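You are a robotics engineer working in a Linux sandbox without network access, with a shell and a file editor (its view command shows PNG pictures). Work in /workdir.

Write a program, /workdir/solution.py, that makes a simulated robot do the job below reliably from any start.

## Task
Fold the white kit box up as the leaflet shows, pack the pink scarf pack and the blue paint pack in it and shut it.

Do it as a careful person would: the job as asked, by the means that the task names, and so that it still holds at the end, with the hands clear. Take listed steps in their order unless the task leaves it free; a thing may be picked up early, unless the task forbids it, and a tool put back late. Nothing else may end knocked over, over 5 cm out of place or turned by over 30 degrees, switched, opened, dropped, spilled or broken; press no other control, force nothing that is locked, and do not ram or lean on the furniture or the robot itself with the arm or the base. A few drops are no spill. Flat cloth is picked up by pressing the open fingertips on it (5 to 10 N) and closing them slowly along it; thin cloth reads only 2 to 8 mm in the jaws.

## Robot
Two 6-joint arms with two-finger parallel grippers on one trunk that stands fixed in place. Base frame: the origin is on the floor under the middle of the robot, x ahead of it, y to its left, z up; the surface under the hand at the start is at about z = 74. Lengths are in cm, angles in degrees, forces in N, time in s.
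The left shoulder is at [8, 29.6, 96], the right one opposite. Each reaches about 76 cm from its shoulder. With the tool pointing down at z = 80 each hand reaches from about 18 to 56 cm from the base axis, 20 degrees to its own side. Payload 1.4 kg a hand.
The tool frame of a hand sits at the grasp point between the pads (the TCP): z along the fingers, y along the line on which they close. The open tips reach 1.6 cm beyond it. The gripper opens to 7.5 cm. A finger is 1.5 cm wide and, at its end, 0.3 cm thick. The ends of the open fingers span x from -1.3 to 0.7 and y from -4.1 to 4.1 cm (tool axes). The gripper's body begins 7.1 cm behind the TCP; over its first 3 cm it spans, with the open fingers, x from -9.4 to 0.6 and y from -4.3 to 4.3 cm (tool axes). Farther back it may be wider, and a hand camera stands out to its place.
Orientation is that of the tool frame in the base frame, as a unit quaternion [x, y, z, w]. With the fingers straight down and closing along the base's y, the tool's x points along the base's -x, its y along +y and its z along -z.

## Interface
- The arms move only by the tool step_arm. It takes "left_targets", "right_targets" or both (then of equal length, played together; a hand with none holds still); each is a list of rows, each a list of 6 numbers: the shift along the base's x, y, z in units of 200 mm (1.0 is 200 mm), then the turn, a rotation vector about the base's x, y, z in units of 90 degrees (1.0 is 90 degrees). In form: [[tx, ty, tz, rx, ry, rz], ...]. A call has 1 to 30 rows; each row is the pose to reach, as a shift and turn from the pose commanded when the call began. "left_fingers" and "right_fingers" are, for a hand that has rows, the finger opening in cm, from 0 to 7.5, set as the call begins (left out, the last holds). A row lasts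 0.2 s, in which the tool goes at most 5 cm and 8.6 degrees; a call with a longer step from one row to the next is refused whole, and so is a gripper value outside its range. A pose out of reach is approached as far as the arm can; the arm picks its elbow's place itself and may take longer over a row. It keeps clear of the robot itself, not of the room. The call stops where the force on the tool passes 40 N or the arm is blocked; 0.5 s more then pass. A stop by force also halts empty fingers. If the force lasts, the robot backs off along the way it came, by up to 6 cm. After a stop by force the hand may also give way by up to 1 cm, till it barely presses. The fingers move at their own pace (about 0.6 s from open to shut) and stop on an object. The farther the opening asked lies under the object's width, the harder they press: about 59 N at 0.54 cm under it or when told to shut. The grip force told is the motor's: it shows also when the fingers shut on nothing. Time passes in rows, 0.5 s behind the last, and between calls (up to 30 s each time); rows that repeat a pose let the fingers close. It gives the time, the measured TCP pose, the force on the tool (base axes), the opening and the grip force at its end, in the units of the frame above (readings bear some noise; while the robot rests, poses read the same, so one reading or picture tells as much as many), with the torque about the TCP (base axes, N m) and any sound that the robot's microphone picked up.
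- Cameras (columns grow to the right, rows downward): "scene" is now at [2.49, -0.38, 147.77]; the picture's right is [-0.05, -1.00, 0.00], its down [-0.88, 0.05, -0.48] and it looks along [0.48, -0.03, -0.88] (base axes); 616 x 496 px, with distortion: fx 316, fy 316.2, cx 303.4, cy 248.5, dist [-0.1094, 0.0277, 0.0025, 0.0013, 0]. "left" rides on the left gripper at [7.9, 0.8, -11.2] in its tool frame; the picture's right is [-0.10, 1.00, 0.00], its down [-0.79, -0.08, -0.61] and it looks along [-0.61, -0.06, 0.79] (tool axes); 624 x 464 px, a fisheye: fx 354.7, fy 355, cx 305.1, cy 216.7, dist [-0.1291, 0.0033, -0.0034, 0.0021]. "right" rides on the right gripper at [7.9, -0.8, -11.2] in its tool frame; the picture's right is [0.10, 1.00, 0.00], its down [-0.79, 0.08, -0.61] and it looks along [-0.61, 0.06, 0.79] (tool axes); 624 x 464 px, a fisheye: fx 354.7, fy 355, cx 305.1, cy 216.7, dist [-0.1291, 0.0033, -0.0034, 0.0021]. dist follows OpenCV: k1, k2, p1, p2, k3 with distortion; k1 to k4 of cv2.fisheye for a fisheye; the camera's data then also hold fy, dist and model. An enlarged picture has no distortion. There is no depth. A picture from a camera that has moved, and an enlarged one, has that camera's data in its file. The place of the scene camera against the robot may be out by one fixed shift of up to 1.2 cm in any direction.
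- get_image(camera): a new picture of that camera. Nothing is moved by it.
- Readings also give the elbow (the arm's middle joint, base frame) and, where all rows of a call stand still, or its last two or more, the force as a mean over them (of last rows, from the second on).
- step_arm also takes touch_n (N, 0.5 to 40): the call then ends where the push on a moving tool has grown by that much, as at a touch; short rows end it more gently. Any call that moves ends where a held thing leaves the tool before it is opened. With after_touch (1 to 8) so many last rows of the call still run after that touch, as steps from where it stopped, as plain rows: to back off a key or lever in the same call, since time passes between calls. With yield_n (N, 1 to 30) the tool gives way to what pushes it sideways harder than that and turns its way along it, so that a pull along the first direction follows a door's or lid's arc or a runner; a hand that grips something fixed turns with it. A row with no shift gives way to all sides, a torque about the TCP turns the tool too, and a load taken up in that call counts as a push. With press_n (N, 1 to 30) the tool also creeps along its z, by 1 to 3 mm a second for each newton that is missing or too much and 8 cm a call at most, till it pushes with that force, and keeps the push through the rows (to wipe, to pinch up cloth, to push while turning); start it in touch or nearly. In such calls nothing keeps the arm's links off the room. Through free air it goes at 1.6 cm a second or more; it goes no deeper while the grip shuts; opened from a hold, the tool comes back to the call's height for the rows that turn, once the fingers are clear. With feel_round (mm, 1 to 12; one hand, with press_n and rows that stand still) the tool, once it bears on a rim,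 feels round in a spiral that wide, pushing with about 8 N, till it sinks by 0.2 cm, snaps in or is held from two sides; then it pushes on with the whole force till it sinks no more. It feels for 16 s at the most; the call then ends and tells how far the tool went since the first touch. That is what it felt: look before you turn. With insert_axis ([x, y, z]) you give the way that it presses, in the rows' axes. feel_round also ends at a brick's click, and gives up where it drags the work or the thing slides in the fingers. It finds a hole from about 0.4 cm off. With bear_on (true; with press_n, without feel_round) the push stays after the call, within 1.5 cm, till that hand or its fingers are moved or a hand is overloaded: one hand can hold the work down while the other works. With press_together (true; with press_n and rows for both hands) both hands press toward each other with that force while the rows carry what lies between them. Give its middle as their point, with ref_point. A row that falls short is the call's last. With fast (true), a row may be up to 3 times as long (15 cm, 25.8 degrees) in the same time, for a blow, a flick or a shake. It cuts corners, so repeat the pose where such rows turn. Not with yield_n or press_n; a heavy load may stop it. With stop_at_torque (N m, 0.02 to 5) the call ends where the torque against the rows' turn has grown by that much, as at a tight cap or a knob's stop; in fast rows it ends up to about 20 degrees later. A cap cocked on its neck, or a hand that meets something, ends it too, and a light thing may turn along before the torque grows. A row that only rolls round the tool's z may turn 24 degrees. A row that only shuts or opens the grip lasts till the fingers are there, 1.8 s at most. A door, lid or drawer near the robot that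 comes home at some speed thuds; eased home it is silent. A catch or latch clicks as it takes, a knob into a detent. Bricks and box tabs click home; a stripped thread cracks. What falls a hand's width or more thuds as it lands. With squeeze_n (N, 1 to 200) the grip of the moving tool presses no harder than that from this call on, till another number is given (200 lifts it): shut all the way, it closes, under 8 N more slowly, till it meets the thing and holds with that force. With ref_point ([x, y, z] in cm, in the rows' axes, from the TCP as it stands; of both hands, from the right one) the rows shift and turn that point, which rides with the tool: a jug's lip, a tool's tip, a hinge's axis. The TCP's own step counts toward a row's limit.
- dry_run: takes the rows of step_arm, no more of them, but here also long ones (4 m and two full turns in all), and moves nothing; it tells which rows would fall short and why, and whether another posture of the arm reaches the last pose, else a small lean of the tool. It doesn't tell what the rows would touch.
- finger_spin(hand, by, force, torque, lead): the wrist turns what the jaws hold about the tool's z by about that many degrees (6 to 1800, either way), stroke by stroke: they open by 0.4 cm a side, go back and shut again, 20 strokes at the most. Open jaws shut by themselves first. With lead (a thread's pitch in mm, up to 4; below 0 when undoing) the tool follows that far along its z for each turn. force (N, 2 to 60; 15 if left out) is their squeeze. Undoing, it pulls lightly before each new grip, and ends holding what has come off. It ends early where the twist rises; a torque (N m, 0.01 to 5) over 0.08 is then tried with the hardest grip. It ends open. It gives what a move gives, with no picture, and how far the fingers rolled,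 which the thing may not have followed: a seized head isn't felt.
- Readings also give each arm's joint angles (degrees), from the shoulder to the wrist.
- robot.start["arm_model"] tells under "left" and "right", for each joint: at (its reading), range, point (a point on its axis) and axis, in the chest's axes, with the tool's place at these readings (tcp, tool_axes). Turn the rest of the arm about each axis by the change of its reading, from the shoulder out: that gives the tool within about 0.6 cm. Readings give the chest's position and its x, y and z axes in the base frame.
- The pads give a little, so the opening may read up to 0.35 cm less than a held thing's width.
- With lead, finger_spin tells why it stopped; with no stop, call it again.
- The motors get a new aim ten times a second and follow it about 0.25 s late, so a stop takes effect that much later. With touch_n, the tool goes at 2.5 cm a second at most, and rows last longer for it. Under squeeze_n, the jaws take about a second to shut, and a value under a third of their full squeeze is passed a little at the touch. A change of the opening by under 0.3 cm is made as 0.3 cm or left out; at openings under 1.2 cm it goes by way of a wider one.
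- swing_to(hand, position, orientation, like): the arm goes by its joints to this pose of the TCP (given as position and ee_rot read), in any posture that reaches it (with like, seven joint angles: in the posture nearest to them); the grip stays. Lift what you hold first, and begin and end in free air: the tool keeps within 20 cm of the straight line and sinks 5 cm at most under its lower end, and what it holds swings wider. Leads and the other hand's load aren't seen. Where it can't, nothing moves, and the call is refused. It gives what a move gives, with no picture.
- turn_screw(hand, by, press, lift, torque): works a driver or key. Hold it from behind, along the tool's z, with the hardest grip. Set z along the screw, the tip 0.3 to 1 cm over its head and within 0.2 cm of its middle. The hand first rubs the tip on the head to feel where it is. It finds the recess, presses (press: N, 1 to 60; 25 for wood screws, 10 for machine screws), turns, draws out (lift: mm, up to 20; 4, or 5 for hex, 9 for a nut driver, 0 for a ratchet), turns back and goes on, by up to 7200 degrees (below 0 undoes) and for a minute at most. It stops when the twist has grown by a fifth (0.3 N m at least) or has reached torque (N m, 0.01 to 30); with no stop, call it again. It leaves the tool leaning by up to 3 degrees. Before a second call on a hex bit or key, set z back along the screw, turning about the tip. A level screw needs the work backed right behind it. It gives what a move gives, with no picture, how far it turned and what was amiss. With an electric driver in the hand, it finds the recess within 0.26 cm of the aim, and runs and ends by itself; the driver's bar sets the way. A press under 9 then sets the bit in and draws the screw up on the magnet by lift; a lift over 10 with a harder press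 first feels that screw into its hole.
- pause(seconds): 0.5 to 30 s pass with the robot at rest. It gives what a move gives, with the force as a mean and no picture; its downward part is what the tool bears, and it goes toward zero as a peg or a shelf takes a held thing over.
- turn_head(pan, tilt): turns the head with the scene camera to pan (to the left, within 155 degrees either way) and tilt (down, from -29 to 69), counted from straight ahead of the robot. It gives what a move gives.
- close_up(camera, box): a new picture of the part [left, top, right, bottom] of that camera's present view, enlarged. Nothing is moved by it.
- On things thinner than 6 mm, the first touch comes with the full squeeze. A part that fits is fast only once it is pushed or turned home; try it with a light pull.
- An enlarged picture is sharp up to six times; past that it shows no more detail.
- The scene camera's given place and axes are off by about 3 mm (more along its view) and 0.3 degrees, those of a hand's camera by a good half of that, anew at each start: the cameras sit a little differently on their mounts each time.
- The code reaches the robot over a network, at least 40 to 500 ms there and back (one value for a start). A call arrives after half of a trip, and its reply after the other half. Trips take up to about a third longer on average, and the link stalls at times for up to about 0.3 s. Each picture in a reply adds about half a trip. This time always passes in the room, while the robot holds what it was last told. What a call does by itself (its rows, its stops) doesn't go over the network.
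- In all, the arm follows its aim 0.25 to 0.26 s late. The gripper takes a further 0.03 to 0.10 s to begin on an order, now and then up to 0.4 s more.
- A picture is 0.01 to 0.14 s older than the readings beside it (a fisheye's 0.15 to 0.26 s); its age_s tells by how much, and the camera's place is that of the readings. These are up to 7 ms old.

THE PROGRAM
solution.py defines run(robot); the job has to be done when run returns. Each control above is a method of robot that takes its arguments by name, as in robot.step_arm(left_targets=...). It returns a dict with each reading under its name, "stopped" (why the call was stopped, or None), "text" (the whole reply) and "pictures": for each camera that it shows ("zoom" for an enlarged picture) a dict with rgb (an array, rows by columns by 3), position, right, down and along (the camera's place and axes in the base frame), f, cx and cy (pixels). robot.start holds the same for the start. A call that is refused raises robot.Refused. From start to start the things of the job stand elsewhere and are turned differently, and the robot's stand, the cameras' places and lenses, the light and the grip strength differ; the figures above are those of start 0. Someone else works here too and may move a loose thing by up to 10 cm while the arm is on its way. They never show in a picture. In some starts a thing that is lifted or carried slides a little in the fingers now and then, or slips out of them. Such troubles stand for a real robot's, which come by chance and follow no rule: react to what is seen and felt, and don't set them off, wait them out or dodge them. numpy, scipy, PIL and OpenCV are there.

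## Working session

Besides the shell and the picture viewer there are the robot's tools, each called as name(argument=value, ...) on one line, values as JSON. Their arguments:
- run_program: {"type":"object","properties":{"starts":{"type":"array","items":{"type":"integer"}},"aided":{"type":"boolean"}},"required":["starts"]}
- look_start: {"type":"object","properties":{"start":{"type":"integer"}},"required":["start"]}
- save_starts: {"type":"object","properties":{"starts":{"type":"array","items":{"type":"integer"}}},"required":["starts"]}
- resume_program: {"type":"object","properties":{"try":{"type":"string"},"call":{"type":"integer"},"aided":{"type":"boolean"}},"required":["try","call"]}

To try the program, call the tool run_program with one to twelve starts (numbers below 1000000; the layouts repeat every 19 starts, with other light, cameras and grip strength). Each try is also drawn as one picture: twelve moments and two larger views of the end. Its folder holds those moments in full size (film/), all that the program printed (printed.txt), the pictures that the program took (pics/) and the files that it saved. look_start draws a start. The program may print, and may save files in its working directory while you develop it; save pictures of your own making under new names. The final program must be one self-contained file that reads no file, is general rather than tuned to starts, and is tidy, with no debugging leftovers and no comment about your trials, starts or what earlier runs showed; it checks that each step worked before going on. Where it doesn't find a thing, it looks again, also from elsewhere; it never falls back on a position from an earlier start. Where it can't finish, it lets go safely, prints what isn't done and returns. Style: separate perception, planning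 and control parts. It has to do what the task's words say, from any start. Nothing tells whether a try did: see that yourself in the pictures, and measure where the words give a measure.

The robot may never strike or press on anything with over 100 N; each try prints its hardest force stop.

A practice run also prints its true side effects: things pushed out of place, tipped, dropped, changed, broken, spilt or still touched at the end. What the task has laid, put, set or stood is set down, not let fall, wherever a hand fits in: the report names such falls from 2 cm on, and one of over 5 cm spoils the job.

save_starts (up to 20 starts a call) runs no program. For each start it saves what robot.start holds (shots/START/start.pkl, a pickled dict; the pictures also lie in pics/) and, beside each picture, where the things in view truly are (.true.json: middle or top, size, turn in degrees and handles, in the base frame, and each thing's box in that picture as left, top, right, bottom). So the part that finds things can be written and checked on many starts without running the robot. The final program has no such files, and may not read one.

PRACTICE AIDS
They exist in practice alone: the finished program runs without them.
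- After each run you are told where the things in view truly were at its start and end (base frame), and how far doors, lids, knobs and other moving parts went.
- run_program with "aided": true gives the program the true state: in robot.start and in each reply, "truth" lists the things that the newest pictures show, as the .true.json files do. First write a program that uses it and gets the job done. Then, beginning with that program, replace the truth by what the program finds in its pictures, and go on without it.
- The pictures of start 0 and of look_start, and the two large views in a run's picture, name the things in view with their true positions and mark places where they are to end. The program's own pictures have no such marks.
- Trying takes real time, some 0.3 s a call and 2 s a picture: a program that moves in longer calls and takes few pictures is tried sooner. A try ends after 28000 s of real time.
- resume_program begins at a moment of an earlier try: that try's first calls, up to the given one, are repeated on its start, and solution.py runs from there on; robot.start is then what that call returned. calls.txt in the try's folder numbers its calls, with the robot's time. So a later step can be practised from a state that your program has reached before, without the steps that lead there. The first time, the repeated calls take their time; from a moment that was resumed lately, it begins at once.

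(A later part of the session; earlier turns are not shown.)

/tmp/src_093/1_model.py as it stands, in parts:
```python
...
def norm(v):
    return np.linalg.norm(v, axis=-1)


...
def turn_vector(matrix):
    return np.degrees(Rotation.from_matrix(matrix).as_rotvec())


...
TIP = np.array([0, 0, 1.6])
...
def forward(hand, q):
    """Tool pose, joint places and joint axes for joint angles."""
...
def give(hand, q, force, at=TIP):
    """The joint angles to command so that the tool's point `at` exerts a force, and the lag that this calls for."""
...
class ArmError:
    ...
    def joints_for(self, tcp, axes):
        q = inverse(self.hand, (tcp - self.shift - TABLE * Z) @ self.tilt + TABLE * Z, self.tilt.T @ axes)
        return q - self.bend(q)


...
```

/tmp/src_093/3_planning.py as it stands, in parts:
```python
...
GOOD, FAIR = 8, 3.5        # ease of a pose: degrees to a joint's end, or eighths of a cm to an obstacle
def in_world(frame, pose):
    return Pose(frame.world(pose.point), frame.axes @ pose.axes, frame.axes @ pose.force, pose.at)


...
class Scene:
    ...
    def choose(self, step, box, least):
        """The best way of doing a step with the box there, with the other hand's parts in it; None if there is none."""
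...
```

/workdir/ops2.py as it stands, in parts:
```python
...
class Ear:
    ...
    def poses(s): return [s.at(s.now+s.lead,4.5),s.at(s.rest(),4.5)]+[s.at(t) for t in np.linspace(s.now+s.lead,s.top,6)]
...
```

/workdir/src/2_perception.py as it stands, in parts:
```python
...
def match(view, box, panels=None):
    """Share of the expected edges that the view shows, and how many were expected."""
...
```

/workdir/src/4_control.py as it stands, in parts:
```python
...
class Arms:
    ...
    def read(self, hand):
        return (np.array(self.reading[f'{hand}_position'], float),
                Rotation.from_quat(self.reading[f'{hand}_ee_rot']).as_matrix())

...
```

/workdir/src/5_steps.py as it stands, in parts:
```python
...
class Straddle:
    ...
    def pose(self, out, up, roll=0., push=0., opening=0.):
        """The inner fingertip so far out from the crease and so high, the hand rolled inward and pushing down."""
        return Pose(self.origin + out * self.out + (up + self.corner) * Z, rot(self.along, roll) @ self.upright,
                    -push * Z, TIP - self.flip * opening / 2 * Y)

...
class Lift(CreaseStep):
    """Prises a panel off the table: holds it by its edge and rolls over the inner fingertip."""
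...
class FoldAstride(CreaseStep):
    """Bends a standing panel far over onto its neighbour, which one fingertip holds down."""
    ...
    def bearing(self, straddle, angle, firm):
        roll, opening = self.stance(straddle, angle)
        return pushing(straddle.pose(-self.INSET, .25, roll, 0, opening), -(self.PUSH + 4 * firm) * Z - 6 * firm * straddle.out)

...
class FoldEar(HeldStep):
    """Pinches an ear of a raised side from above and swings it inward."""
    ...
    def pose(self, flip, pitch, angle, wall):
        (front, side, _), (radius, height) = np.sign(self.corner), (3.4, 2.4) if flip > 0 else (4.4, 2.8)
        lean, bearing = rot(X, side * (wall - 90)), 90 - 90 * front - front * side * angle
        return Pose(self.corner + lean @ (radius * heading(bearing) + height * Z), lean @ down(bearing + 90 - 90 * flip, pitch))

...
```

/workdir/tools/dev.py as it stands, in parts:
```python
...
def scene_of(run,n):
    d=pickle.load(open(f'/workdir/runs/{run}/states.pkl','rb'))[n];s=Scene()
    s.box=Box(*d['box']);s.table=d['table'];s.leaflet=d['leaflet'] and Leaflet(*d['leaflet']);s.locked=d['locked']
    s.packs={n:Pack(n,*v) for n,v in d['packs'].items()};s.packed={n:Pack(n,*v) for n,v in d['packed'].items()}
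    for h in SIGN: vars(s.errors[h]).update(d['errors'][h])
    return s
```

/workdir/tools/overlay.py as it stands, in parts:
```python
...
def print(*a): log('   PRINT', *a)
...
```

```bash
cd /workdir; python3 tools/lg.py 094_start25 t 676; python3 tools/lg.py 094_start25 640 700;  python3 tools/lg.py 094_start29 t 749 | cut -c1-120
```

```text
[676] 876s > shut the lid right e30 c2 flip=1 pitch=0 v=3 | {'flip': 1, 'pitch': 10, 'v': 2} e28 c8
 [677] l (6.2 2.1 8.5)(9.5 2.1 8.5) F (2 13 -1) box (-0.0 -0.5 0.1) 0 
 [679] l (6.1 1.9 3.8)(9.3 1.9 3.8) F (1 0 2) box (-0.0 -0.5 0.1) 0 
 [680] l (7.3 2.0 3.6)(8.2 2.0 3.6) F (0 -1 1) box (-0.0 -0.5 0.1) 0 
 [681] l (7.3 2.0 3.5)(8.2 2.0 3.5) F (-0 -6 6) box (-0.0 -0.5 0.2) 0 
 [682] r (-31.6 2.9 12.0)w0.00 F (-1 2 0) box (-0.0 -0.5 0.2) 0 
 [683] r (-29.6 2.9 3.1)w0.00 F (-1 1 3) box (-0.0 -0.5 0.2) 0 
 [684] r (-27.3 3.0 3.5)w0.00 F (1 -1 0) box (-0.0 -0.5 0.2) 0 
 [685] r (-19.2 3.1 12.3)w0.00 F (-2 2 -1) box (-0.0 -0.5 0.1) 0 BW=47 L=10
 [686] r (-3.2 3.1 14.9)w0.00 F (-3 2 0) box (-0.0 -0.5 0.2) 0 BW=90 LBE=90 L=25 RBE=90
 [687] l (7.2 2.0 3.8)(8.7 2.0 3.8) F (1 7 -0) box (0.4 -0.4 0.1) 0 L=24 WT=87
 [688] l (7.2 2.1 4.4)(8.5 2.1 3.8) F (-0 3 1) box (0.3 -0.4 0.2) 0 
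 [689] l (7.0 1.9 5.0)(8.7 1.9 3.3) F (-1 11 2) box (0.4 -0.4 0.2) -1 
 [690] r (0.5 3.0 13.0)w0.00 F (-10 1 11) box (1.2 -0.5 0.1) -1 LBE=94 LW=81 L=40 RBE=92
 [691] l (7.8 1.7 4.3)(9.2 1.7 3.5) F (4 -0 0) box (1.2 -0.5 0.1) -1 LBE=98 LS=89 LW=78 RBE=98
 [691] r (0.5 3.0 13.0)w0.00 F (-10 2 13) box (1.2 -0.5 0.1) -1 
 [692] STOP stopped in row 5 (left hand): the held thing left the tool; the comman
 [692] l (8.9 1.7 3.8)(10.3 1.8 3.5) F (2 2 1) box (2.0 -0.5 0.1) -2 LBE=93 L=38 RBE=94
 [692] r (0.7 3.0 13.4)w0.00 F (-0 -2 1) box (2.0 -0.5 0.1) -2 
 [693] l (9.0 1.7 3.8)(10.4 1.8 3.5) F (0 -1 -1) box (2.0 -0.5 0.1) -2 
 [694] r (0.7 3.0 13.4)w0.00 F (-0 0 0) box (2.0 -0.5 0.1) -2 LBE=90 RBE=91
 [695] l (8.5 1.7 4.0)(9.9 1.8 3.6) F (5 -1 0) box (1.9 -0.6 0.1) -2 L=41
 [695] r (1.1 3.0 12.8)w0.00 F (-7 -1 14) box (1.9 -0.6 0.1) -2 
 [696] l (8.7 1.7 4.0)(10.1 1.7 3.7) F (5 2 -2) box (2.2 -0.7 0.1) -2 LBE=94 RBE=94
 [696] r (1.4 3.0 12.7)w0.00 F (-13 0 20) box (2.2 -0.7 0.1) -2 
 [697] l (9.2 1.6 4.2)(10.6 1.6 3.7) F (6 -2 1) box (2.7 -0.8 0.1) -1 LBE=98 RBE=98
 [697] r (1.9 2.8 12.6)w0.00 F (-15 2 23) box (2.7 -0.8 0.1) -1 
 [698] l (11.3 1.8 4.7)(12.6 1.8 4.3) F (4 3 -4) box (4.8 -1.2 0.1) 1 LBE=102 RBE=102
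 [698] r (3.8 2.4 12.5)w0.00 F (-12 1 23) box (4.8 -1.2 0.1) 1 
 [699] l (11.0 2.8 10.1)(12.6 2.8 9.5) F (3 -3 -0) box (5.3 -1.3 0.1) 1 F=32
 [700] r (4.2 2.4 11.9)w0.00 F (-13 1 29) box (5.3 -1.3 0.1) 1 LW=76
 [702] r (3.4 2.5 12.5)w0.00 F (-0 0 2) box (5.4 -1.2 0.1) 2 F=41 LBE=90 L=39 RBE=90
 [703] l (31.6 33.3 22.5)(33.1 34.0 22.5) F (2 -4 2) box (5.5 -1.2 0.1) 2 F=50
 [704] r (-35.9 1.3 22.4)w0.00 F (2 -1 -2) box (5.5 -1.4 0.1) 2 BW=46 LBE=87 L=20 RBE=88
[707] 921s =: at (35.2 -55.6 36.0) err (-13.5 -54.1 -31.0) WT=65/86 IW=70/93 BW=95/46 L=1/20 F=88/51 RS=90/89 LW=84/76
== 094_start25
=> @(45 -6 65) LW=83
657 raise lid R e13 c5 f1 p10 v=0 | {f1, p10, v2} e29 c8 => BW=19
676 shut lid R e30 c2 f1 p0 v=3 | {f1, p10, v2} e28 c8 !STOP[692] the held thing left the tool; t
[749] 988s > shut the lid right e24 c2 flip=1 pitch=0 v=3 | {'flip': 1, 'pitch': 10, 'v': 2} e26 c8
 [750] l (6.1 2.0 8.5)(9.4 2.0 8.5) F (-2 9 -0) box (0.1 -0.4 0.1) 0 
 [752] l (6.2 1.8 3.7)(9.5 1.8 3.7) F (0 2 2) box (0.1 -0.4 0.1) 0 
 [753] l (7.4 2.0 3.5)(8.2 2.0 3.5) F (0 1 0) box (-0.1 -0.4 0.2) 0 L=-1
 [754] l (7.3 2.1 3.3)(8.2 2.1 3.3) F (-0 -4 6) box (-0.1 -0.4 0.2) 0 
 [755] r (-31.6 2.7 11.9)w0.00 F (1 -5 0) box (-0.1 -0.4 0.1) 0 
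 [756] r (-29.7 2.9 2.8)w0.00 F (-1 0 3) box (-0.1 -0.4 0.1) 0 
 [757] r (-27.6 3.0 3.1)w0.00 F (2 -2 1) box (-0.1 -0.4 0.1) 0 F=71
 [758] r (-19.3 3.1 12.4)w0.00 F (-4 2 0) box (-0.1 -0.4 0.1) 0 BW=47 F=64 L=10
 [759] r (-3.1 3.0 15.0)w0.00 F (-7 3 -1) box (-0.1 -0.4 0.1) 0 BW=90 LBE=90 L=26
 [760] l (7.0 2.2 3.5)(8.5 2.2 3.5) F (-0 3 -0) box (-0.0 -0.3 0.1) 0 
 [761] l (7.0 2.0 4.8)(8.3 2.0 4.2) F (-2 7 1) box (-0.0 -0.3 0.2) 0 
 [762] l (6.7 1.9 5.1)(8.4 1.9 3.4) F (6 -5 -1) box (-0.0 -0.3 0.1) 0 
 [763] r (1.4 3.0 10.9)w0.00 F (-1 1 2) box (-0.0 -0.3 0.1) 0 L=57
 [764] l (6.4 2.2 4.4)(7.9 2.2 3.4) F (-0 9 -1) box (-0.5 -0.3 0.1) 0 F=73
 [764] r (1.2 3.0 10.8)w0.00 F (-3 1 4) box (-0.5 -0.3 0.1) 0 
 [765] STOP stopped in row 4 (left hand): the held thing left the tool; the comman
 [765] l (6.8 2.1 4.2)(7.9 2.1 3.8) F (1 1 -0) box (-0.4 -0.3 0.1) 0 F=93
 [765] r (1.0 3.0 11.2)w0.00 F (1 -1 0) box (-0.4 -0.3 0.1) 0 
 [766] l (6.8 2.1 4.2)(8.0 2.1 3.8) F (-0 0 0) box (-0.4 -0.3 0.1) 0 
 [767] r (0.9 3.0 11.2)w0.00 F (-1 -0 -0) box (-0.4 -0.3 0.1) 0 
 [768] l (6.6 2.1 4.2)(7.8 2.1 3.9) F (4 -3 -1) box (-0.4 -0.3 0.1) 0 F=96 L=60
 [768] r (1.3 3.0 10.5)w0.00 F (-4 1 3) box (-0.4 -0.3 0.1) 0 
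 [769] l (6.5 2.2 4.3)(7.7 2.2 3.9) F (-1 3 -2) box (-0.6 -0.3 0.1) 0 F=98 L=67
 [769] r (1.7 3.0 9.2)w0.00 F (-1 -1 5) box (-0.6 -0.3 0.1) 0 
 [770] l (6.3 2.4 4.1)(7.7 2.4 3.5) F (-1 4 -1) box (-0.6 -0.3 0.1) 0 F=104 L=74
 [770] r (2.1 2.9 7.8)w0.00 F (-11 5 5) box (-0.6 -0.3 0.1) 0 
 [771] l (7.8 2.5 6.4)(9.2 2.5 5.7) F (-1 1 -1) box (-0.5 -0.2 0.1) 1 BW=87 F=88 L=91
 [771] r (1.9 2.8 5.3)w0.00 F (8 -4 1) box (-0.5 -0.2 0.1) 1 
 [772] l (9.8 3.3 10.5)(11.2 3.3 9.9) F (-1 2 -2) box (-0.5 -0.2 0.1) 1 
 [773] r (1.8 2.9 4.4)w0.00 F (3 -1 9) box (-0.5 -0.2 0.1) 1 F=85 L=95
 [775] r (2.8 3.0 11.0)w0.00 F (11 -6 0) box (-0.5 -0.2 0.1) 1 
 [776] l (16.0 29.6 22.5)(17.3 30.3 22.4) F (3 -4 2) box (-0.5 -0.2 0.1) 1 
 [777] r (-51.4 -3.7 22.4)w0.00 F (1 -3 1) box (-0.5 -0.2 0.1) 1 
[778] 1032s =: at (47.4 9.4 65.0) err (-0.3 0.1 0.0) WT=72/84 BW=96/88 L=81/95 F=70/85 RBE=85/90
```

```bash
cd /workdir; for r in 094_start25 094_start29 094_start30 093_start2 093_start5 093_start8 093_start9 091_start0 091_start1 091_start3; do [ -d runs/$r ] && python3 tools/lg.py $r | grep "crease . wing" | sed "s/^/$r /"; done; python3 tools/lg.py 094_start25 t 633
```

```text
094_start25 613 crease R wing R e17 c0 f1 p0 => RW=92
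094_start25 635 crease L wing R e16 c0 f-1 p0 => LW=83
094_start29 616 crease R wing R e12 c2 f1 p0 => RW=91
094_start29 698 crease L wing R e18 c0 f-1 p0 => LW=90
094_start30 626 crease R wing R e18 c0 f1 p0 => ERR(-0.9 0.1 0.3) RW=90
094_start30 695 crease L wing R e18 c0 f-1 p0 => ERR(-0.9 0.1 -0.2) LW=89 !! no way was found to raise the lid. Not done: raise the lid, shut the
093_start2 626 crease R wing R e18 c0 f1 p0 => RW=91
093_start2 661 crease L wing R e18 c0 f-1 p0 => LW=92/89
093_start5 586 crease R wing R e17 c0 f1 p0 => RW=90
093_start5 638 crease L wing R e17 c0 f-1 p0 => LW=89
093_start8 518 crease L wing R e18 c2 f-1 p0 => LW=89
093_start8 575 crease R wing L e15 c3 f-1 p0 => RW=91
093_start9 577 crease R wing R e18 c0 f1 p0 => RW=90
093_start9 637 crease L wing R e17 c0 f-1 p0 => LW=89
091_start0 694 crease R wing R e18 c0 f1 p0 => RW=90
091_start0 717 crease L wing R e17 c0 f-1 p0 => LW=88
091_start1 568 crease R wing R e17 c0 f1 p0 => RW=88
091_start1 627 crease L wing R e17 c0 f-1 p0 => LW=89
091_start3 665 crease L wing R e17 c0 f-1 p0 => LW=89
091_start3 757 crease R wing R e18 c0 f1 p0 => RW=88Traceback (most recent call last):
  File "/workdir/tools/lg.py", line 8, in <module>
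    i=next(k for k,l in enumerate(L) if re.match(rf'\[{sys.argv[3]}\] \d+s >',l))
StopIteration
```

```bash
cd /workdir; python3 tools/lg.py 094_start25 t 635; python3 tools/lg.py 094_start25 t 613 | tail -18;  python3 tools/lg.py 094_start25 490 640
```

```text
[635] 827s > crease the left wing right e16 c0 flip=-1 pitch=0 at=(-22.0 -8.2) 
 [636] r (-22.0 -10.9 7.3)(-22.0 -3.6 7.0) F (-4 6 0) box (-0.0 -0.4 0.2) 1 
 [638] r (-21.9 -11.0 1.9)(-21.9 -3.7 1.4) F (-1 0 1) box (-0.0 -0.4 0.2) 1 
 [639] r (-21.9 -11.1 0.8)(-21.9 -3.7 0.3) F (-1 -1 1) box (-0.0 -0.4 0.2) 1 
 [640] r (-21.8 -10.9 0.4)(-21.8 -3.6 -0.1) F (-0 -0 16) box (-0.0 -0.4 0.2) 1 
 [641] r (-22.0 -9.8 0.9)(-22.0 -3.7 -0.0) F (1 -0 16) box (0.0 -0.5 0.2) 1 LW=72
 [642] r (-21.9 -9.0 1.5)(-21.9 -3.6 0.0) F (2 -2 16) box (0.0 -0.5 0.2) 1 LW=85
 [643] r (-22.0 -8.4 2.0)(-22.0 -3.6 0.1) F (3 -2 16) box (0.0 -0.5 0.2) 1 LW=96
 [644] r (-21.9 -7.5 2.4)(-21.9 -3.5 0.1) F (1 -2 16) box (0.0 -0.5 0.2) 1 LW=108
 [645] r (-22.0 -6.6 2.4)(-22.0 -3.5 0.1) F (-0 -1 18) box (0.0 -0.5 0.2) 1 LW=119
 [646] r (-22.0 -6.3 2.1)(-22.0 -3.6 0.1) F (0 -2 14) box (0.0 -0.5 0.2) 1 LW=126
 [647] r (-22.0 -6.0 1.7)(-22.0 -3.8 0.1) F (-0 -2 14) box (0.0 -0.5 0.2) 1 LW=133
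 [648] r (-22.0 -5.8 1.2)(-22.0 -3.9 0.1) F (-0 -1 11) box (0.0 -0.5 0.2) 1 LW=145
 [650] r (-21.9 -6.7 2.5)(-21.9 -3.8 0.2) F (-0 -1 10) box (0.1 -0.4 0.2) -0 LW=118
 [651] r (-22.0 -8.2 2.8)(-22.0 -3.9 0.2) F (1 0 8) box (0.1 -0.4 0.2) -0 LW=96
 [652] r (-21.8 -9.7 2.0)(-21.8 -3.9 0.1) F (-3 3 7) box (0.1 -0.4 0.2) -0 LW=83
 [653] r (-22.2 -9.9 2.3)(-22.2 -3.4 0.3) F (0 1 -1) box (0.1 -0.4 0.2) -0 
 [654] r (-22.1 -10.2 7.8)(-22.1 -3.5 6.9) F (1 -0 -2) box (0.1 -0.4 0.2) -0 
 [655] r (-39.4 0.6 22.5)(-33.2 3.4 22.4) F (0 -5 4) box (0.1 -0.4 0.2) -0 
[656] 846s =: at (45.2 -5.6 64.9) err (-0.5 0.2 -0.1) LW=85/83
 [616] r (-21.9 3.6 1.4)(-21.9 11.0 1.8) F (-2 2 2) box (0.0 -0.5 0.1) 0 
 [617] r (-22.0 3.5 0.2)(-21.9 10.9 0.7) F (-0 0 1) box (0.0 -0.5 0.1) 0 
 [618] r (-21.9 3.6 0.0)(-21.9 11.0 0.6) F (1 1 16) box (0.0 -0.5 0.2) 0 
 [619] r (-21.9 3.7 0.1)(-21.9 9.6 1.1) F (3 1 15) box (0.0 -0.4 0.2) 0 RW=82
 [620] r (-21.8 3.6 0.0)(-21.8 9.0 1.6) F (-1 3 17) box (0.0 -0.4 0.2) 0 RW=93
 [621] r (-21.8 3.6 0.0)(-21.8 8.3 2.0) F (-1 6 18) box (0.0 -0.4 0.2) 0 RW=104
 [622] r (-21.8 3.6 0.0)(-21.8 7.5 2.3) F (-2 4 15) box (0.0 -0.4 0.2) 0 RW=114
 [623] r (-21.8 3.5 -0.1)(-21.8 6.7 2.3) F (3 -2 15) box (0.0 -0.4 0.2) 0 RW=124
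 [624] r (-21.8 3.6 -0.1)(-21.8 6.2 1.9) F (-1 3 17) box (0.0 -0.4 0.2) 0 RW=134
 [625] r (-21.8 3.6 -0.1)(-21.9 5.8 1.5) F (2 -2 18) box (0.0 -0.4 0.2) 0 RW=144
 [626] r (-21.8 3.7 -0.0)(-21.8 5.6 1.1) F (3 -4 14) box (0.0 -0.4 0.2) 0 RW=155
 [628] r (-21.8 3.7 0.1)(-21.8 6.6 2.3) F (3 -4 7) box (0.0 -0.4 0.2) 0 RW=126
 [629] r (-21.8 3.8 0.1)(-21.8 8.1 2.7) F (1 -1 9) box (0.0 -0.4 0.2) 0 RW=106
 [630] r (-21.8 3.9 0.1)(-21.7 9.7 2.0) F (1 -1 9) box (0.0 -0.4 0.2) 0 RW=92
 [631] r (-22.1 4.0 0.3)(-22.1 10.5 2.3) F (1 -1 -1) box (0.0 -0.4 0.2) 0 
 [632] r (-22.1 3.6 6.9)(-22.2 10.3 7.9) F (2 -3 0) box (0.0 -0.4 0.2) 0 
 [633] r (-39.3 0.8 22.2)(-33.2 3.7 22.2) F (-0 -1 -1) box (0.0 -0.4 0.2) 0 
[634] 826s =: at (45.3 -5.7 65.5) err (-0.4 0.2 -0.5) RW=93/92
== 094_start25
=> @(32 -14 68) LW=11/8
502 lift L wing R e12 c10 f-1 p-15 => LW=32/35
515 L wing up R e11 c4 f-1 p-5 => LW=70
530 slide box R e30 c2 to=(44.0 -6.0 62.0) grip=(-4.0 -8.6 2.9) w=3.5 => @(44 -6 62)
541 lift flap R e17 c1 f-1 p0 !STOP[549] the held thing left the tool; t => @(44 -6 62) F=29 LW=63
557 flap up R e23 c0 f-1 p0 => F=71
572 lift R wing R e16 c0 f1 p0 => RW=10
585 lift R wing R e16 c0 f1 p0 => RW=34
598 R wing up R e23 c0 f1 p0 => @(45 -6 66) RW=67
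613 crease R wing R e17 c0 f1 p0 => RW=92
635 crease L wing R e16 c0 f-1 p0
```

```bash
cd /workdir; python3 tools/lg.py 094_start26 300 480 | cut -c1-110; python3 tools/lg.py 094_start26 t 388;python3 tools/lg.py 094_start26 t 425 | head -8; python3 tools/lg.py 094_start31 235 460 | cut -c1-110; python3 tools/lg.py 094_start31 t 240 | head -8; grep -h "PRINT.*blocked" runs/094_start26/log.txt | cut -c1-330 | sort | uniq | head -4
```

```text
== 094_start26
=> @(34 -11 19) ERR(-1.1 0.5 0.3) RFE=89
313 L front ear in R e14 c6 f1 p0 l20 | hold (-16 -6) e10 c12 !STOP[322] the force on the tool passed it !! st
336 L back ear in R e23 c4 f-1 p0 l0 | hold (12 6) e19 c2 => ERR(-1.0 0.5 -0.1) LBE=62
353 crease L back ear R e30 c4 f-1 p0 l0 | hold (12 6) e19 c2 => ERR(-1.1 0.6 -0.3) LBE=88
370 L front ear in L e14 c10 f-1 p30 l0 | hold (-26 -6) e22 c4 => ERR(-1.0 0.5 -0.2) LFE=62
388 crease L front ear R e30 c4 f-1 p0 l0 | hold (-16 -6) e8 c21 !STOP[393] the arm was blocked; the comman !!
401 crease L front ear R e30 c10 f-1 p0 l0 | hold (-16 -6) e8 c21 !STOP[406] the arm was blocked; the comman !
414 slide box R e30 c0 to=(30.0 -10.0 66.8) grip=(0.0 -8.7 2.9) w=3.5 => @(30 -10 67) ERR(-1.1 0.5 -0.1) IW=-7
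425 crease L front ear R e30 c4 f-1 p0 l0 | hold (-16 -6) e13 c9 !STOP[430] the arm was blocked (hand on so !!
438 crease L front ear R e26 c7 f-1 p15 l0 | hold (-21 -6) e9 c15 !STOP[443] the arm was blocked (hand on so !
451 crease L front ear R e30 c10 f-1 p0 l0 | hold (-16 -6) e13 c9 !STOP[456] the arm was blocked (hand on so !
464 crease L front ear R e27 c13 f-1 p15 l0 | hold (-26 -6) e8 c18 !STOP[469] the arm was blocked; the comman 
477 crease L front ear L e9 c7 f-1 p15 l0 | hold (-21 -6) e23 c4
[388] 522s > crease the left front ear right e30 c4 flip=-1 pitch=0 lead=0 | hold (-16 -6) e8 c21
 [390] l (-16.2 -6.1 8.4)w0.00 F (-9 -9 -1) box (-0.0 -1.1 0.2) 0 
 [392] l (-16.2 -6.0 0.6)w0.00 F (-1 -1 1) box (-0.1 -1.2 0.2) 0 
 [393] STOP stopped in row 13 (left hand): the arm was blocked; the commanded pose
 [393] l (-16.3 -6.2 0.8)w0.00 F (-3 -1 1) box (0.0 -1.1 0.2) 0 
 [394] l (-16.2 -6.1 0.7)w0.00 F (4 4 2) box (0.0 -1.1 0.2) 0 
 [395] r (-20.7 -5.2 22.3)w0.00 F (-0 -0 -1) box (0.0 -1.1 0.2) 0 
 PRINT crease the left front ear: stopped in row 13 (left hand): the arm was blocked; the commanded pose is now the measured one; looking again
 [396] l (-16.1 -6.0 0.6)w0.00 F (2 4 0) box (0.0 -1.1 0.2) 0 
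 [397] l (-16.0 -6.0 7.9)w0.00 F (-0 0 -1) box (0.0 -1.1 0.2) 0 
 [399] l (49.5 24.4 22.4)w0.00 F (-4 3 -3) box (0.0 -1.1 0.2) 0 
[400] 533s =: at (31.4 -16.9 66.8) err (-1.0 0.5 -0.2)
[425] 562s > crease the left front ear right e30 c4 flip=-1 pitch=0 lead=0 | hold (-16 -6) e13 c9
 [427] l (-16.0 -5.9 8.3)w0.00 F (9 8 -0) box (-0.1 -1.2 0.2) 0 
 [429] l (-16.2 -6.0 0.5)w0.00 F (-5 -4 0) box (-0.1 -1.2 0.2) 0 
 [430] STOP stopped in row 11 (left hand): the arm was blocked (hand on something 
 [430] l (-16.4 -6.4 0.7)w0.00 F (-2 -3 -0) box (-0.1 -1.2 0.2) 0 
 [431] l (-16.3 -6.3 0.6)w0.00 F (3 3 1) box (-0.1 -1.2 0.2) 0 
 [432] r (-27.9 -10.0 22.4)(-24.7 -8.6 22.4) F (-0 0 -0) box (-0.1 -1.2 0.2) 0 
 PRINT crease the left front ear: stopped in row 11 (left hand): the arm was blocked (hand on something outside); the commanded pose is now the measur
== 094_start31
=> @(35 -16 56) WT=17
240 R front ear in R e24 c0 f1 p0 l0 | hold (-21 -6) e8 c18 !STOP[245] the arm was blocked; the comman !! stop
253 R front ear in R e24 c6 f1 p0 l0 | hold (-21 -6) e8 c18 !STOP[258] the arm was blocked; the comman !! stop
266 R front ear in R e15 c3 f1 p15 l0 | hold (-16 -6) e10 c13 !STOP[271] the arm was blocked; the comman !! st
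279 R front ear in L e24 c9 f1 p15 l20 | hold (-21 -6) e22 c4 => RFE=62
296 crease R front ear L e30 c3 f1 p15 l0 | hold (-21 -6) e22 c4 => RFE=89
313 slide box R e30 c0 to=(42.0 -10.0 50.1) grip=(0.0 8.8 2.9) w=3.5 => @(42 -10 50)
324 R back ear in L e19 c3 f1 p15 l0 | hold (-26 -6) e22 c5 => RBE=62
342 crease R back ear R e23 c0 f1 p0 l0 | hold (12 6) e18 c3 => RBE=88
359 slide box R e22 c0 to=(32.0 -14.0 68.7) grip=(0.0 -8.7 2.9) w=3.5 => @(32 -14 68)
370 L front ear in L e26 c16 f-1 p30 l20 | hold (-21 -6) e20 c3 => LFE=62
387 crease L front ear R e30 c4 f-1 p0 l0 | hold (-21 -6) e8 c18 !STOP[392] the arm was blocked; the comman !!
400 crease L front ear R e30 c10 f-1 p0 l0 | hold (-21 -6) e8 c18 !STOP[405] the arm was blocked; the comman !
413 slide box R e30 c0 to=(32.0 -10.0 68.1) grip=(0.0 -8.7 2.9) w=3.5 => @(32 -10 68)
424 crease L front ear R e30 c4 f-1 p0 l0 | hold (-16 -6) e13 c9 !STOP[429] the arm was blocked (hand on so !!
437 crease L front ear R e26 c7 f-1 p15 l0 | hold (-16 0) e9 c14 => LFE=89
456 slide box R e30 c0 to=(30.0 -12.0 74.3) grip=(0.0 -8.7 2.9) w=3.5
[240] 338s > fold the right front ear in right e24 c0 flip=1 pitch=0 lead=0 | hold (-21 -6) e8 c18
 [242] l (-21.0 -6.2 8.4)w0.00 F (10 10 0) box (-0.3 -0.3 0.1) -0 
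 [244] l (-21.1 -5.9 0.3)w0.00 F (10 12 3) box (-0.3 -0.3 0.1) -0 
 [245] STOP stopped in row 13 (left hand): the arm was blocked; the commanded pose
 [245] l (-21.3 -6.1 0.8)w0.00 F (0 1 -0) box (-0.2 -0.2 0.2) -0 
 [246] l (-21.2 -6.0 0.4)w0.00 F (3 2 1) box (-0.2 -0.2 0.2) -0 
 [247] r (-25.6 -8.7 22.5)(-19.5 -4.7 22.5) F (-0 0 0) box (-0.2 -0.2 0.2) -0 
 PRINT fold the right front ear in: stopped in row 13 (left hand): the arm was blocked; the commanded pose is now the measured one; looking again
   PRINT crease the left front ear: stopped in row 11 (left hand): the arm was blocked (hand on something outside); the commanded pose is now the measured one; looking again
   PRINT crease the left front ear: stopped in row 12 (left hand): the arm was blocked (hand on something outside); the commanded pose is now the measured one; looking again
   PRINT crease the left front ear: stopped in row 13 (left hand): the arm was blocked; the commanded pose is now the measured one; looking again
   PRINT lift the wall top: stopped in row 4 (right hand): the arm was blocked (hand on something outside); the commanded pose is now the measured one; looking again
```

```bash
cd /workdir; cat > /tmp/t1.py <<'EOF'
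exec(open('/workdir/tools/dev.py').read())
import re,subprocess
def info(s,hand,pose):
    p=in_world(s.box,pose);q=s.errors[hand].joints_for(p.point-p.axes@p.at,p.axes);c,lag=give(hand,q,p.force,p.at)
    f=forward(hand,q);g=forward(hand,c)
    return f'q{q.round()} dq{(c-q).round(1)} lag {lag:.1f} rot {norm(turn_vector(g.axes@f.axes.T)):.0f} tiplag {norm(g.tcp+g.axes@TIP-f.tcp-f.axes@TIP):.1f}'
for run in ('094_start26','094_start31','094_start23'):
    L=subprocess.run(['python3','tools/lg.py',run],capture_output=True,text=True).stdout.splitlines()
    for l in L:
        m=re.match(r'(\d+) (crease )?([LR]) (front|back) ear',l)
        if m and ('e8' in l or 'e9' in l or 'e1' in l.split('|')[1][:20]):
            s=scene_of(run,int(m[1]));st=FoldEar(('left' if m[3]=='L' else 'right')+f' {m[4]} ear',150 if m[2] else 114);w=s.choose(st,s.box,GOOD)
            if w and f'hold ({w.helpers[0].poses[0].point[0]:.0f} {w.helpers[0].poses[0].point[1]:.0f}) e{w.helpers[0].ease:.0f}' in l:
                print(run[-2:],m[1],'BLOCK' if 'blocked' in l else 'ok   ',info(s,w.helpers[0].hand,w.helpers[0].poses[0]))
        m=re.match(r'(\d+) lift wall top',l)
        if m:
            s=scene_of(run,int(m[1]));w=s.choose(Lift('wall top'),s.box,GOOD)
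            if w: print(run[-2:],m[1],'WT','BLOCK' if 'blocked' in l else 'ok   ',info(s,w.hand,w.straddle.pose(-1,.2,48,18,opening=6)),'|',info(s,w.hand,w.straddle.pose(-1,.2,0,18,opening=6))[-32:])
EOF
OMP_NUM_THREADS=1 python3 /tmp/t1.py; python3 tools/lg.py 094_start26 t 245 | head -9
```

```text
26 196 ok    q[ 35.  70.  44.  53.  89. -16.] dq[ 0.   4.7  2.4  1.  -0.7  0.2] lag 6.2 rot 8 tiplag 6.4
26 213 ok    q[ -8.  26. 146.  24.  46. -78.] dq[ 0.   1.3  0.2 -5.4  6.8 -1.3] lag 2.9 rot 8 tiplag 3.1
26 230 WT BLOCK q[ 30.  40. 126. -33. 104.  99.] dq[ 0.   4.8  3.  14.6  0.1 -2.6] lag 15.8 rot 23 tiplag 13.4 | 8  0.3] lag 6.8 rot 7 tiplag 6.9
26 245 WT BLOCK q[ 30.  40. 126. -33. 104.  99.] dq[ 0.   4.8  3.  14.6  0.1 -2.6] lag 15.8 rot 23 tiplag 13.4 | 8  0.3] lag 6.8 rot 7 tiplag 6.9
26 262 WT BLOCK q[ 30.  40. 126. -33. 104.  99.] dq[ 0.   4.8  3.  14.6  0.1 -2.6] lag 15.8 rot 23 tiplag 13.4 | 8  0.3] lag 6.8 rot 7 tiplag 6.9
26 313 ok    q[ 67.  58.  73.  22.  73. -14.] dq[ 0.   4.9  2.8  5.6  2.9 -0.5] lag 8.5 rot 13 tiplag 8.9
26 336 ok    q[50. 45. 94. 29. 88. 11.] dq[ 0.   3.8  2.   0.8  1.  -0.2] lag 4.5 rot 7 tiplag 4.7
26 353 ok    q[50. 45. 94. 29. 88. 11.] dq[ 0.   3.8  2.   0.8  1.  -0.2] lag 4.5 rot 7 tiplag 4.7
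26 388 BLOCK q[  71.   80.   43.   18.   91. -104.] dq[ 0.   5.1  3.1 10.5 -2.1  1.7] lag 15.4 rot 19 tiplag 13.3
26 401 BLOCK q[  71.   79.   44.   17.   91. -104.] dq[ 0.   5.1  3.1 10.5 -2.2  1.7] lag 15.4 rot 19 tiplag 13.3
26 425 BLOCK q[ 70.  72.  48.  33.  90. -74.] dq[ 0.   5.6  3.2  7.9 -2.9  1.5] lag 11.2 rot 17 tiplag 11.6
26 451 BLOCK q[ 70.  72.  47.  33.  90. -74.] dq[ 0.   5.6  3.3  7.9 -2.9  1.5] lag 11.2 rot 17 tiplag 11.6
31 191 ok    q[ 41.  47.  90.  31.  89. -14.] dq[ 0.   3.9  2.1  1.  -0.5  0.1] lag 4.8 rot 7 tiplag 5.0
31 208 ok    q[ 41.  47.  90.  31.  89. -14.] dq[ 0.   3.9  2.1  1.  -0.5  0.1] lag 4.8 rot 7 tiplag 5.0
31 225 WT BLOCK q[ 25.  37. 132. -36.  71.  73.] dq[ 0.   5.3  3.2 14.9  6.3 -3.5] lag 12.5 rot 24 tiplag 13.2 | 1  0.1] lag 5.9 rot 6 tiplag 6.0
31 240 BLOCK q[ 71.  81.  37.  21.  77. -95.] dq[ 0.   5.1  3.1 10.5 -0.1  1.8] lag 15.8 rot 19 tiplag 13.3
31 253 BLOCK q[ 71.  80.  38.  20.  77. -95.] dq[ 0.   5.1  3.1 10.5 -0.1  1.8] lag 15.8 rot 19 tiplag 13.3
31 342 ok    q[31. 52. 82. 34. 87. 40.] dq[ 0.   4.2  2.3  1.6  2.7 -0.6] lag 5.7 rot 9 tiplag 5.8
31 387 BLOCK q[ 70.  80.  39.  20.  77. -95.] dq[ 0.   5.1  3.1 10.6 -0.1  1.8] lag 15.8 rot 19 tiplag 13.3
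31 400 BLOCK q[ 70.  80.  39.  19.  77. -95.] dq[ 0.   5.1  3.1 10.6 -0.1  1.8] lag 15.8 rot 19 tiplag 13.3
31 424 BLOCK q[ 69.  72.  46.  34.  90. -72.] dq[ 0.   5.6  3.3  8.1 -2.8  1.5] lag 11.3 rot 17 tiplag 11.7
23 210 ok    q[ 29.  67.  50.  51.  91. -13.] dq[ 0.   4.6  2.4  0.7 -0.9  0.2] lag 6.0 rot 8 tiplag 6.1
23 229 ok    q[  5.  34. 136.  30.  66.  37.] dq[ 0.   1.3 -0.1 -8.3  6.9 -0.3] lag 3.9 rot 10 tiplag 4.2
23 246 WT BLOCK q[ 43.  51. 100. -16. 114. -48.] dq[ 0.   5.9  3.5 12.2 -5.7  2.3] lag 14.0 rot 22 tiplag 13.3 |  -1.3] lag 9.2 rot 12 tiplag 9.4
23 295 ok    q[ 61.  49.  87.  33.  74. -16.] dq[ 0.   3.9  2.   0.4  2.8 -0.7] lag 4.8 rot 7 tiplag 4.9
23 313 ok    q[ 61.  49.  87.  33.  74. -16.] dq[ 0.   3.9  2.   0.4  2.8 -0.7] lag 4.8 rot 7 tiplag 4.9
23 342 ok    q[41. 44. 96. 28. 90. 14.] dq[ 0.   3.7  2.   0.7  0.8 -0.2] lag 4.4 rot 6 tiplag 4.5
[245] 327s > lift the wall top right e9 c4 flip=-1 pitch=5 at=(13.3 -1.5) 
 [247] r (19.5 -1.6 7.2)(12.2 -1.6 7.2) F (-12 -1 -1) box (0.9 -0.8 0.2) -0 
 [249] r (19.6 -1.5 1.7)(12.3 -1.5 1.6) F (-2 -2 2) box (0.9 -0.8 0.2) -0 
 [250] r (19.6 -1.5 0.4)(12.3 -1.5 0.4) F (0 -0 1) box (0.9 -0.8 0.2) -0 
 [251] r (19.3 -1.3 -0.4)(12.0 -1.3 -0.2) F (6 1 16) box (0.9 -0.8 0.1) -0 
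 [252] r (18.6 -1.3 -0.4)(12.0 -1.4 -0.2) F (-1 -1 17) box (0.9 -0.8 0.2) -0 
 [253] STOP stopped in row 4 (right hand): the arm was blocked (hand on something 
 [253] r (15.9 -1.4 4.6)(12.7 -1.5 1.0) F (0 0 -1) box (1.0 -0.8 0.2) -0 WT=4
 [254] l (9.2 47.1 22.6)(10.2 50.0 22.6) F (-1 1 1) box (1.0 -0.8 0.2) -0 
```

```bash
cd /workdir; cat > /tmp/t1.py <<'EOF'
exec(open('/workdir/tools/dev.py').read())
import re,subprocess
def info(s,hand,pose):
    p=in_world(s.box,pose);q=s.errors[hand].joints_for(p.point-p.axes@p.at,p.axes);c,lag=give(hand,q,p.force,p.at)
    f=forward(hand,q);g=forward(hand,c)
    return norm(g.tcp-f.tcp),norm(turn_vector(g.axes@f.axes.T)),(c-q),(g.tcp-f.tcp)@f.axes[:,2]
R=[]
for run in sorted(os.listdir('runs')):
    if run[:3] not in('091','093','094'): continue
    for l in subprocess.run(['python3','tools/lg.py',run],capture_output=True,text=True).stdout.splitlines():
        m=re.match(r'(\d+) (lift|crease) (wall top|flap|[LR] side|[LR] wing) ([LR]) e(\d+)',l)
        if m:
            s=scene_of(run,int(m[1]));n=m[3].replace('L ','left ').replace('R ','right ');st=Lift(n) if m[2]=='lift' else FoldAstride(n);w=s.choose(st,s.box,FAIR)
            if w and f'{w.ease:.0f}'==m[5]:
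                p=w.straddle.pose(-1,.2,48,18,opening=6) if m[2]=='lift' else st.bearing(w.straddle,st.top,st.firm)
                R.append((*info(s,w.hand,p),'BLOCK' if 'blocked' in l else 'ok',m[2],m[3]))
R.sort(key=lambda r:-r[1])
seen=set()
for r in R:
    k=(round(r[0],1),round(r[1]),r[4])
    if k not in seen and (r[1]>16 or r[0]>10): print('%.1f %.0f'%r[:2],r[2].round().astype(int),'%.1f'%r[3],*r[4:])
    seen.add(k)
EOF
OMP_NUM_THREADS=1 python3 /tmp/t1.py
```

```text
12.7 25 [ 0  5  3 17  4 -3] -1.9 BLOCK lift wall top
12.8 24 [ 0  5  3 16  2 -3] -1.7 BLOCK lift wall top
12.5 24 [ 0  5  3 15  6 -3] -1.3 BLOCK lift wall top
9.9 23 [ -1   3   0 -19  14  -5] 0.0 ok crease R side
12.8 23 [ 0  5  3 15  0 -3] -0.8 BLOCK lift wall top
10.3 23 [ -1   4   0 -21  13  -5] 0.6 ok crease R side
10.9 22 [ -1   5   1 -21  13  -5] 1.1 ok crease R side
12.7 22 [ 0  6  4 12 -6  2] -0.2 BLOCK lift wall top
9.7 22 [ -1   4   1 -17  16  -5] 0.7 ok crease R side
9.7 21 [  1   5   3   4 -19   5] 0.2 ok crease L side
8.5 21 [ -1   4   1 -13  17  -5] 0.2 ok crease R side
9.3 21 [ -1   4   1 -14  17  -5] 0.7 ok crease R side
9.7 20 [  2   5   1 -16 -16   5] 1.1 ok crease L side
10.4 20 [ -1   5   1 -20  12  -5] 1.8 ok crease R side
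8.1 20 [  1   4   1 -11 -18   5] 0.3 ok crease L side
10.6 20 [ -2   5   1 -16  16  -5] 1.8 ok crease R side
10.3 20 [  2   6   3  -3 -19   5] 1.7 ok crease L side
10.0 20 [-2  6  2 -7 20 -5] 1.1 ok crease R side
8.8 20 [  1   5   1  -9 -19   5] 0.8 ok crease L side
9.2 20 [  2   5   1 -12 -18   5] 0.9 ok crease L side
9.3 20 [  1   5   2  -5 -19   5] 1.4 ok crease L side
11.2 19 [  2   7   3  -3 -19   5] 2.3 ok crease L side
8.8 19 [  1   5   1 -11 -18   5] 1.1 ok crease L side
10.2 19 [  2   6   2  -7 -19   5] 1.8 ok crease L side
9.2 19 [-2  5  2 -6 19 -5] 1.3 ok crease R side
8.7 19 [ -1   5   1 -12  17  -5] 1.0 ok crease R side
8.0 19 [  0   2  -1 -18  -4   4] 0.1 ok lift flap
7.9 19 [  0   2  -1 -18  -4   4] 0.1 ok lift flap
9.1 19 [  2   5   1 -13 -17   5] 1.3 ok crease L side
10.1 19 [ -2   6   2 -11  18  -5] 1.7 ok crease R side
8.4 18 [  0   3   0 -19   1  -4] 0.7 ok lift R wing
7.8 18 [  0   2   0 -18  -2   4] 0.4 ok lift flap
10.2 18 [  2   6   2  -8 -18   5] 2.5 ok crease L side
7.5 18 [  0   2   0 -17  -5   4] 0.4 ok lift flap
7.4 18 [  0   2   0 -17  -5   4] 0.4 ok lift flap
8.0 18 [  0   2   0 -18  -2   3] 0.5 ok lift flap
7.8 17 [  0   3   0 -18   4  -4] 0.9 ok lift R wing
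7.9 17 [  0   3   0 -18   3  -3] 0.8 ok lift R wing
7.3 17 [  0   2   0 -17  -4   4] 0.6 ok lift flap
10.4 17 [  0   6   3   5 -11   3] 2.0 ok lift wall top
7.7 17 [  0   3   0 -17  -4   4] 1.0 ok lift flap
```

```bash
cd /workdir; python3 tools/lg.py 094_start23 376 400| cut -c1-120; python3 tools/lg.py 094_start23 t 397 | head -8;  python3 tools/lg.py 094_start26 490 540| cut -c1-120; python3 tools/lg.py 094_start26 t 514 | head -14; python3 tools/lg.py 094_start26 t 313 | head -12; python3 tools/lg.py 094_start26 t 101 | head -9
```

```text
== 094_start23
=> @(30 -8 53) LS=83 LBE=86
378 raise front wall L e21 c16 f1 p20 | hold (-4 -5) e21 c11 => FW=36/51 WT=52/41 IW=21/7 LS=87
397 roll front wall over L e17 c0 f1 p0 | hold (-4 -2) e9 c17 !STOP[400] the force on the tool passed it !! stopped in r
[397] 525s > roll the front wall over left e17 c0 flip=1 pitch=0 at=(13.3 1.8) | hold (-4 -2) e9 c17
 [398] r (-4.0 -2.0 8.4)w0.00 F (-3 1 1) box (-0.5 0.1 0.1) 0 
 [400] STOP stopped in row 5 (right hand): the force on the tool passed its limit 
 [400] r (-4.0 -2.0 0.8)w0.00 F (0 -1 1) box (-0.5 0.2 0.1) 0 
 [401] l (35.0 28.0 22.0)(37.4 29.8 22.0) F (-1 1 -0) box (-0.5 0.2 0.1) 0 
 [402] r (-4.1 -2.1 0.8)w0.00 F (-1 -0 -0) box (-0.5 0.2 0.1) 0 
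 PRINT roll the front wall over: stopped in row 5 (right hand): the force on the tool passed its limit at 40 N (the readings are from after the stop);
 [403] r (-4.1 -2.1 0.8)w0.00 F (-1 1 -1) box (-0.5 0.2 0.1) 0 
== 094_start26
=> @(30 -10 67) ERR(-1.1 0.5 0.1) IW=-7/3 LFE=88
494 raise front wall L e20 c0 f1 p0 | hold (-4 2) e14 c10 => ERR(-1.0 0.5 -0.1) FW=46/51 WT=50/42 IW=5 RS=86 RFE=92/89
514 roll front wall over L e18 c0 f1 p0 | hold (-2 2) e19 c6 !STOP[524] the force on the tool passed it !! stopped in ro
535 roll front wall over L e18 c6 f1 p0 | hold (-2 2) e19 c6  heard: click, click
[514] 675s > roll the front wall over left e18 c0 flip=1 pitch=0 at=(13.3 1.8) | hold (-2 2) e19 c6
 [515] r (-1.9 2.0 8.5)w0.00 F (-1 -1 0) box (-0.1 -1.1 0.1) 0 
 [517] r (-1.8 2.0 0.4)w0.00 F (-2 1 6) box (-0.1 -1.1 0.1) 0 
 [518] r (-2.1 2.1 0.3)w0.00 F (-0 -1 12) box (-0.1 -1.1 0.1) 0 
 [519] l (12.4 1.9 12.3)(18.2 2.0 10.5) F (-1 -1 0) box (-0.1 -1.1 0.1) 0 
 [520] l (12.2 1.7 8.4)(18.0 1.7 6.6) F (0 0 1) box (-0.1 -1.1 0.1) 0 
 [521] l (4.4 1.7 3.4)(10.4 1.7 3.5) F (-2 -7 5) box (-0.1 -1.1 0.1) 0 FW=91 IW=22 LFE=93 LS=91 RFE=93 RS=91 WT=98
 [522] l (4.9 1.6 2.7)(10.0 1.7 2.8) F (-1 -1 6) box (-0.1 -1.1 0.1) 0 IW=34
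 [523] l (5.8 1.8 1.7)(10.4 1.8 1.9) F (1 4 4) box (-0.1 -1.1 0.1) 0 IW=55
 [524] STOP stopped in row 2 (right hand): the force on the tool passed its limit 
 [524] l (5.0 1.7 2.1)(8.8 1.7 2.1) F (-1 -0 1) box (0.0 -1.1 0.1) 0 FW=88 IW=46 LFE=90 RFE=90 WT=95
 [525] l (4.8 1.7 2.2)(8.5 1.7 2.1) F (2 3 1) box (0.1 -1.1 0.1) 0 
 [526] r (-1.7 2.1 0.5)w0.00 F (-0 -0 -1) box (0.1 -1.1 0.1) 0 
 PRINT roll the front wall over: stopped in row 2 (right hand): the force on the tool passed its limit at 40 N (the readings are from after the stop);
[313] 416s > fold the left front ear in right e14 c6 flip=1 pitch=0 lead=20 | hold (-16 -6) e10 c12
 [315] l (-16.1 -5.9 8.5)w0.00 F (1 6 0) box (0.9 -0.8 0.2) -0 
 [317] l (-16.1 -6.0 0.6)w0.00 F (0 0 2) box (0.9 -0.8 0.2) -0 
 [318] l (-15.8 -5.8 0.2)w0.00 F (-1 2 13) box (0.9 -0.8 0.2) -0 
 [319] r (11.8 -11.3 6.9)(10.8 -5.9 7.0) F (-10 0 -0) box (0.9 -0.8 0.2) -0 
 [320] r (11.9 -11.2 2.9)(10.8 -5.8 2.9) F (0 -0 1) box (0.9 -0.8 0.2) -0 
 [321] r (11.3 -7.8 2.6)w0.37 F (-12 0 0) box (0.7 -0.4 0.2) 2 LFE=1 LS=89
 [322] STOP stopped in row 17 (left hand): the force on the tool passed its limit 
 [322] r (8.3 -0.7 2.9)(7.5 -0.5 2.9) F (-7 1 2) box (-5.1 -5.2 0.2) 51 LFE=11 LS=85 RBE=133 RS=74
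 [323] l (-15.9 -8.5 1.1)w0.00 F (-1 3 1) box (-3.6 -5.6 0.2) 47 LFE=32 LS=90 RBE=122 RS=73
 [324] r (7.9 -0.9 3.0)w0.23 F (8 1 -2) box (-3.7 -5.5 0.2) 48 LFE=29
 PRINT fold the left front ear in: stopped in row 17 (left hand): the force on the tool passed its limit at 40 N (the readings are from after the stop
[101] 138s > fold the right side up right e23 c0 flip=1 pitch=0 at=(0.0 8.7) 
 [102] r (-0.1 8.1 7.0)(-0.1 13.7 7.0) F (-4 -2 1) box (0.9 -1.0 0.1) 0 
 [104] r (0.0 8.2 1.4)(0.0 13.8 1.5) F (0 1 1) box (0.9 -1.0 0.1) 0 
 [105] r (0.0 8.2 0.2)(0.0 13.8 0.2) F (-5 -3 2) box (0.9 -1.0 0.1) 0 
 [106] r (0.0 8.1 0.1)(0.0 13.7 0.0) F (-2 -1 8) box (0.9 -1.0 0.1) 0 
 [107] r (0.1 8.7 0.2)(0.1 12.8 0.1) F (-0 1 7) box (0.9 -1.0 0.1) 0 RS=32
 [108] STOP stopped in row 3 (right hand): the force on the tool passed its limit 
 [108] r (0.3 9.5 2.1)(0.3 10.8 2.0) F (-5 -1 6) box (1.1 -0.9 0.1) 0 RS=66
 [109] l (10.3 44.0 22.2)(13.1 51.0 22.1) F (-0 1 -1) box (1.1 -0.2 0.1) 0 RS=87
```

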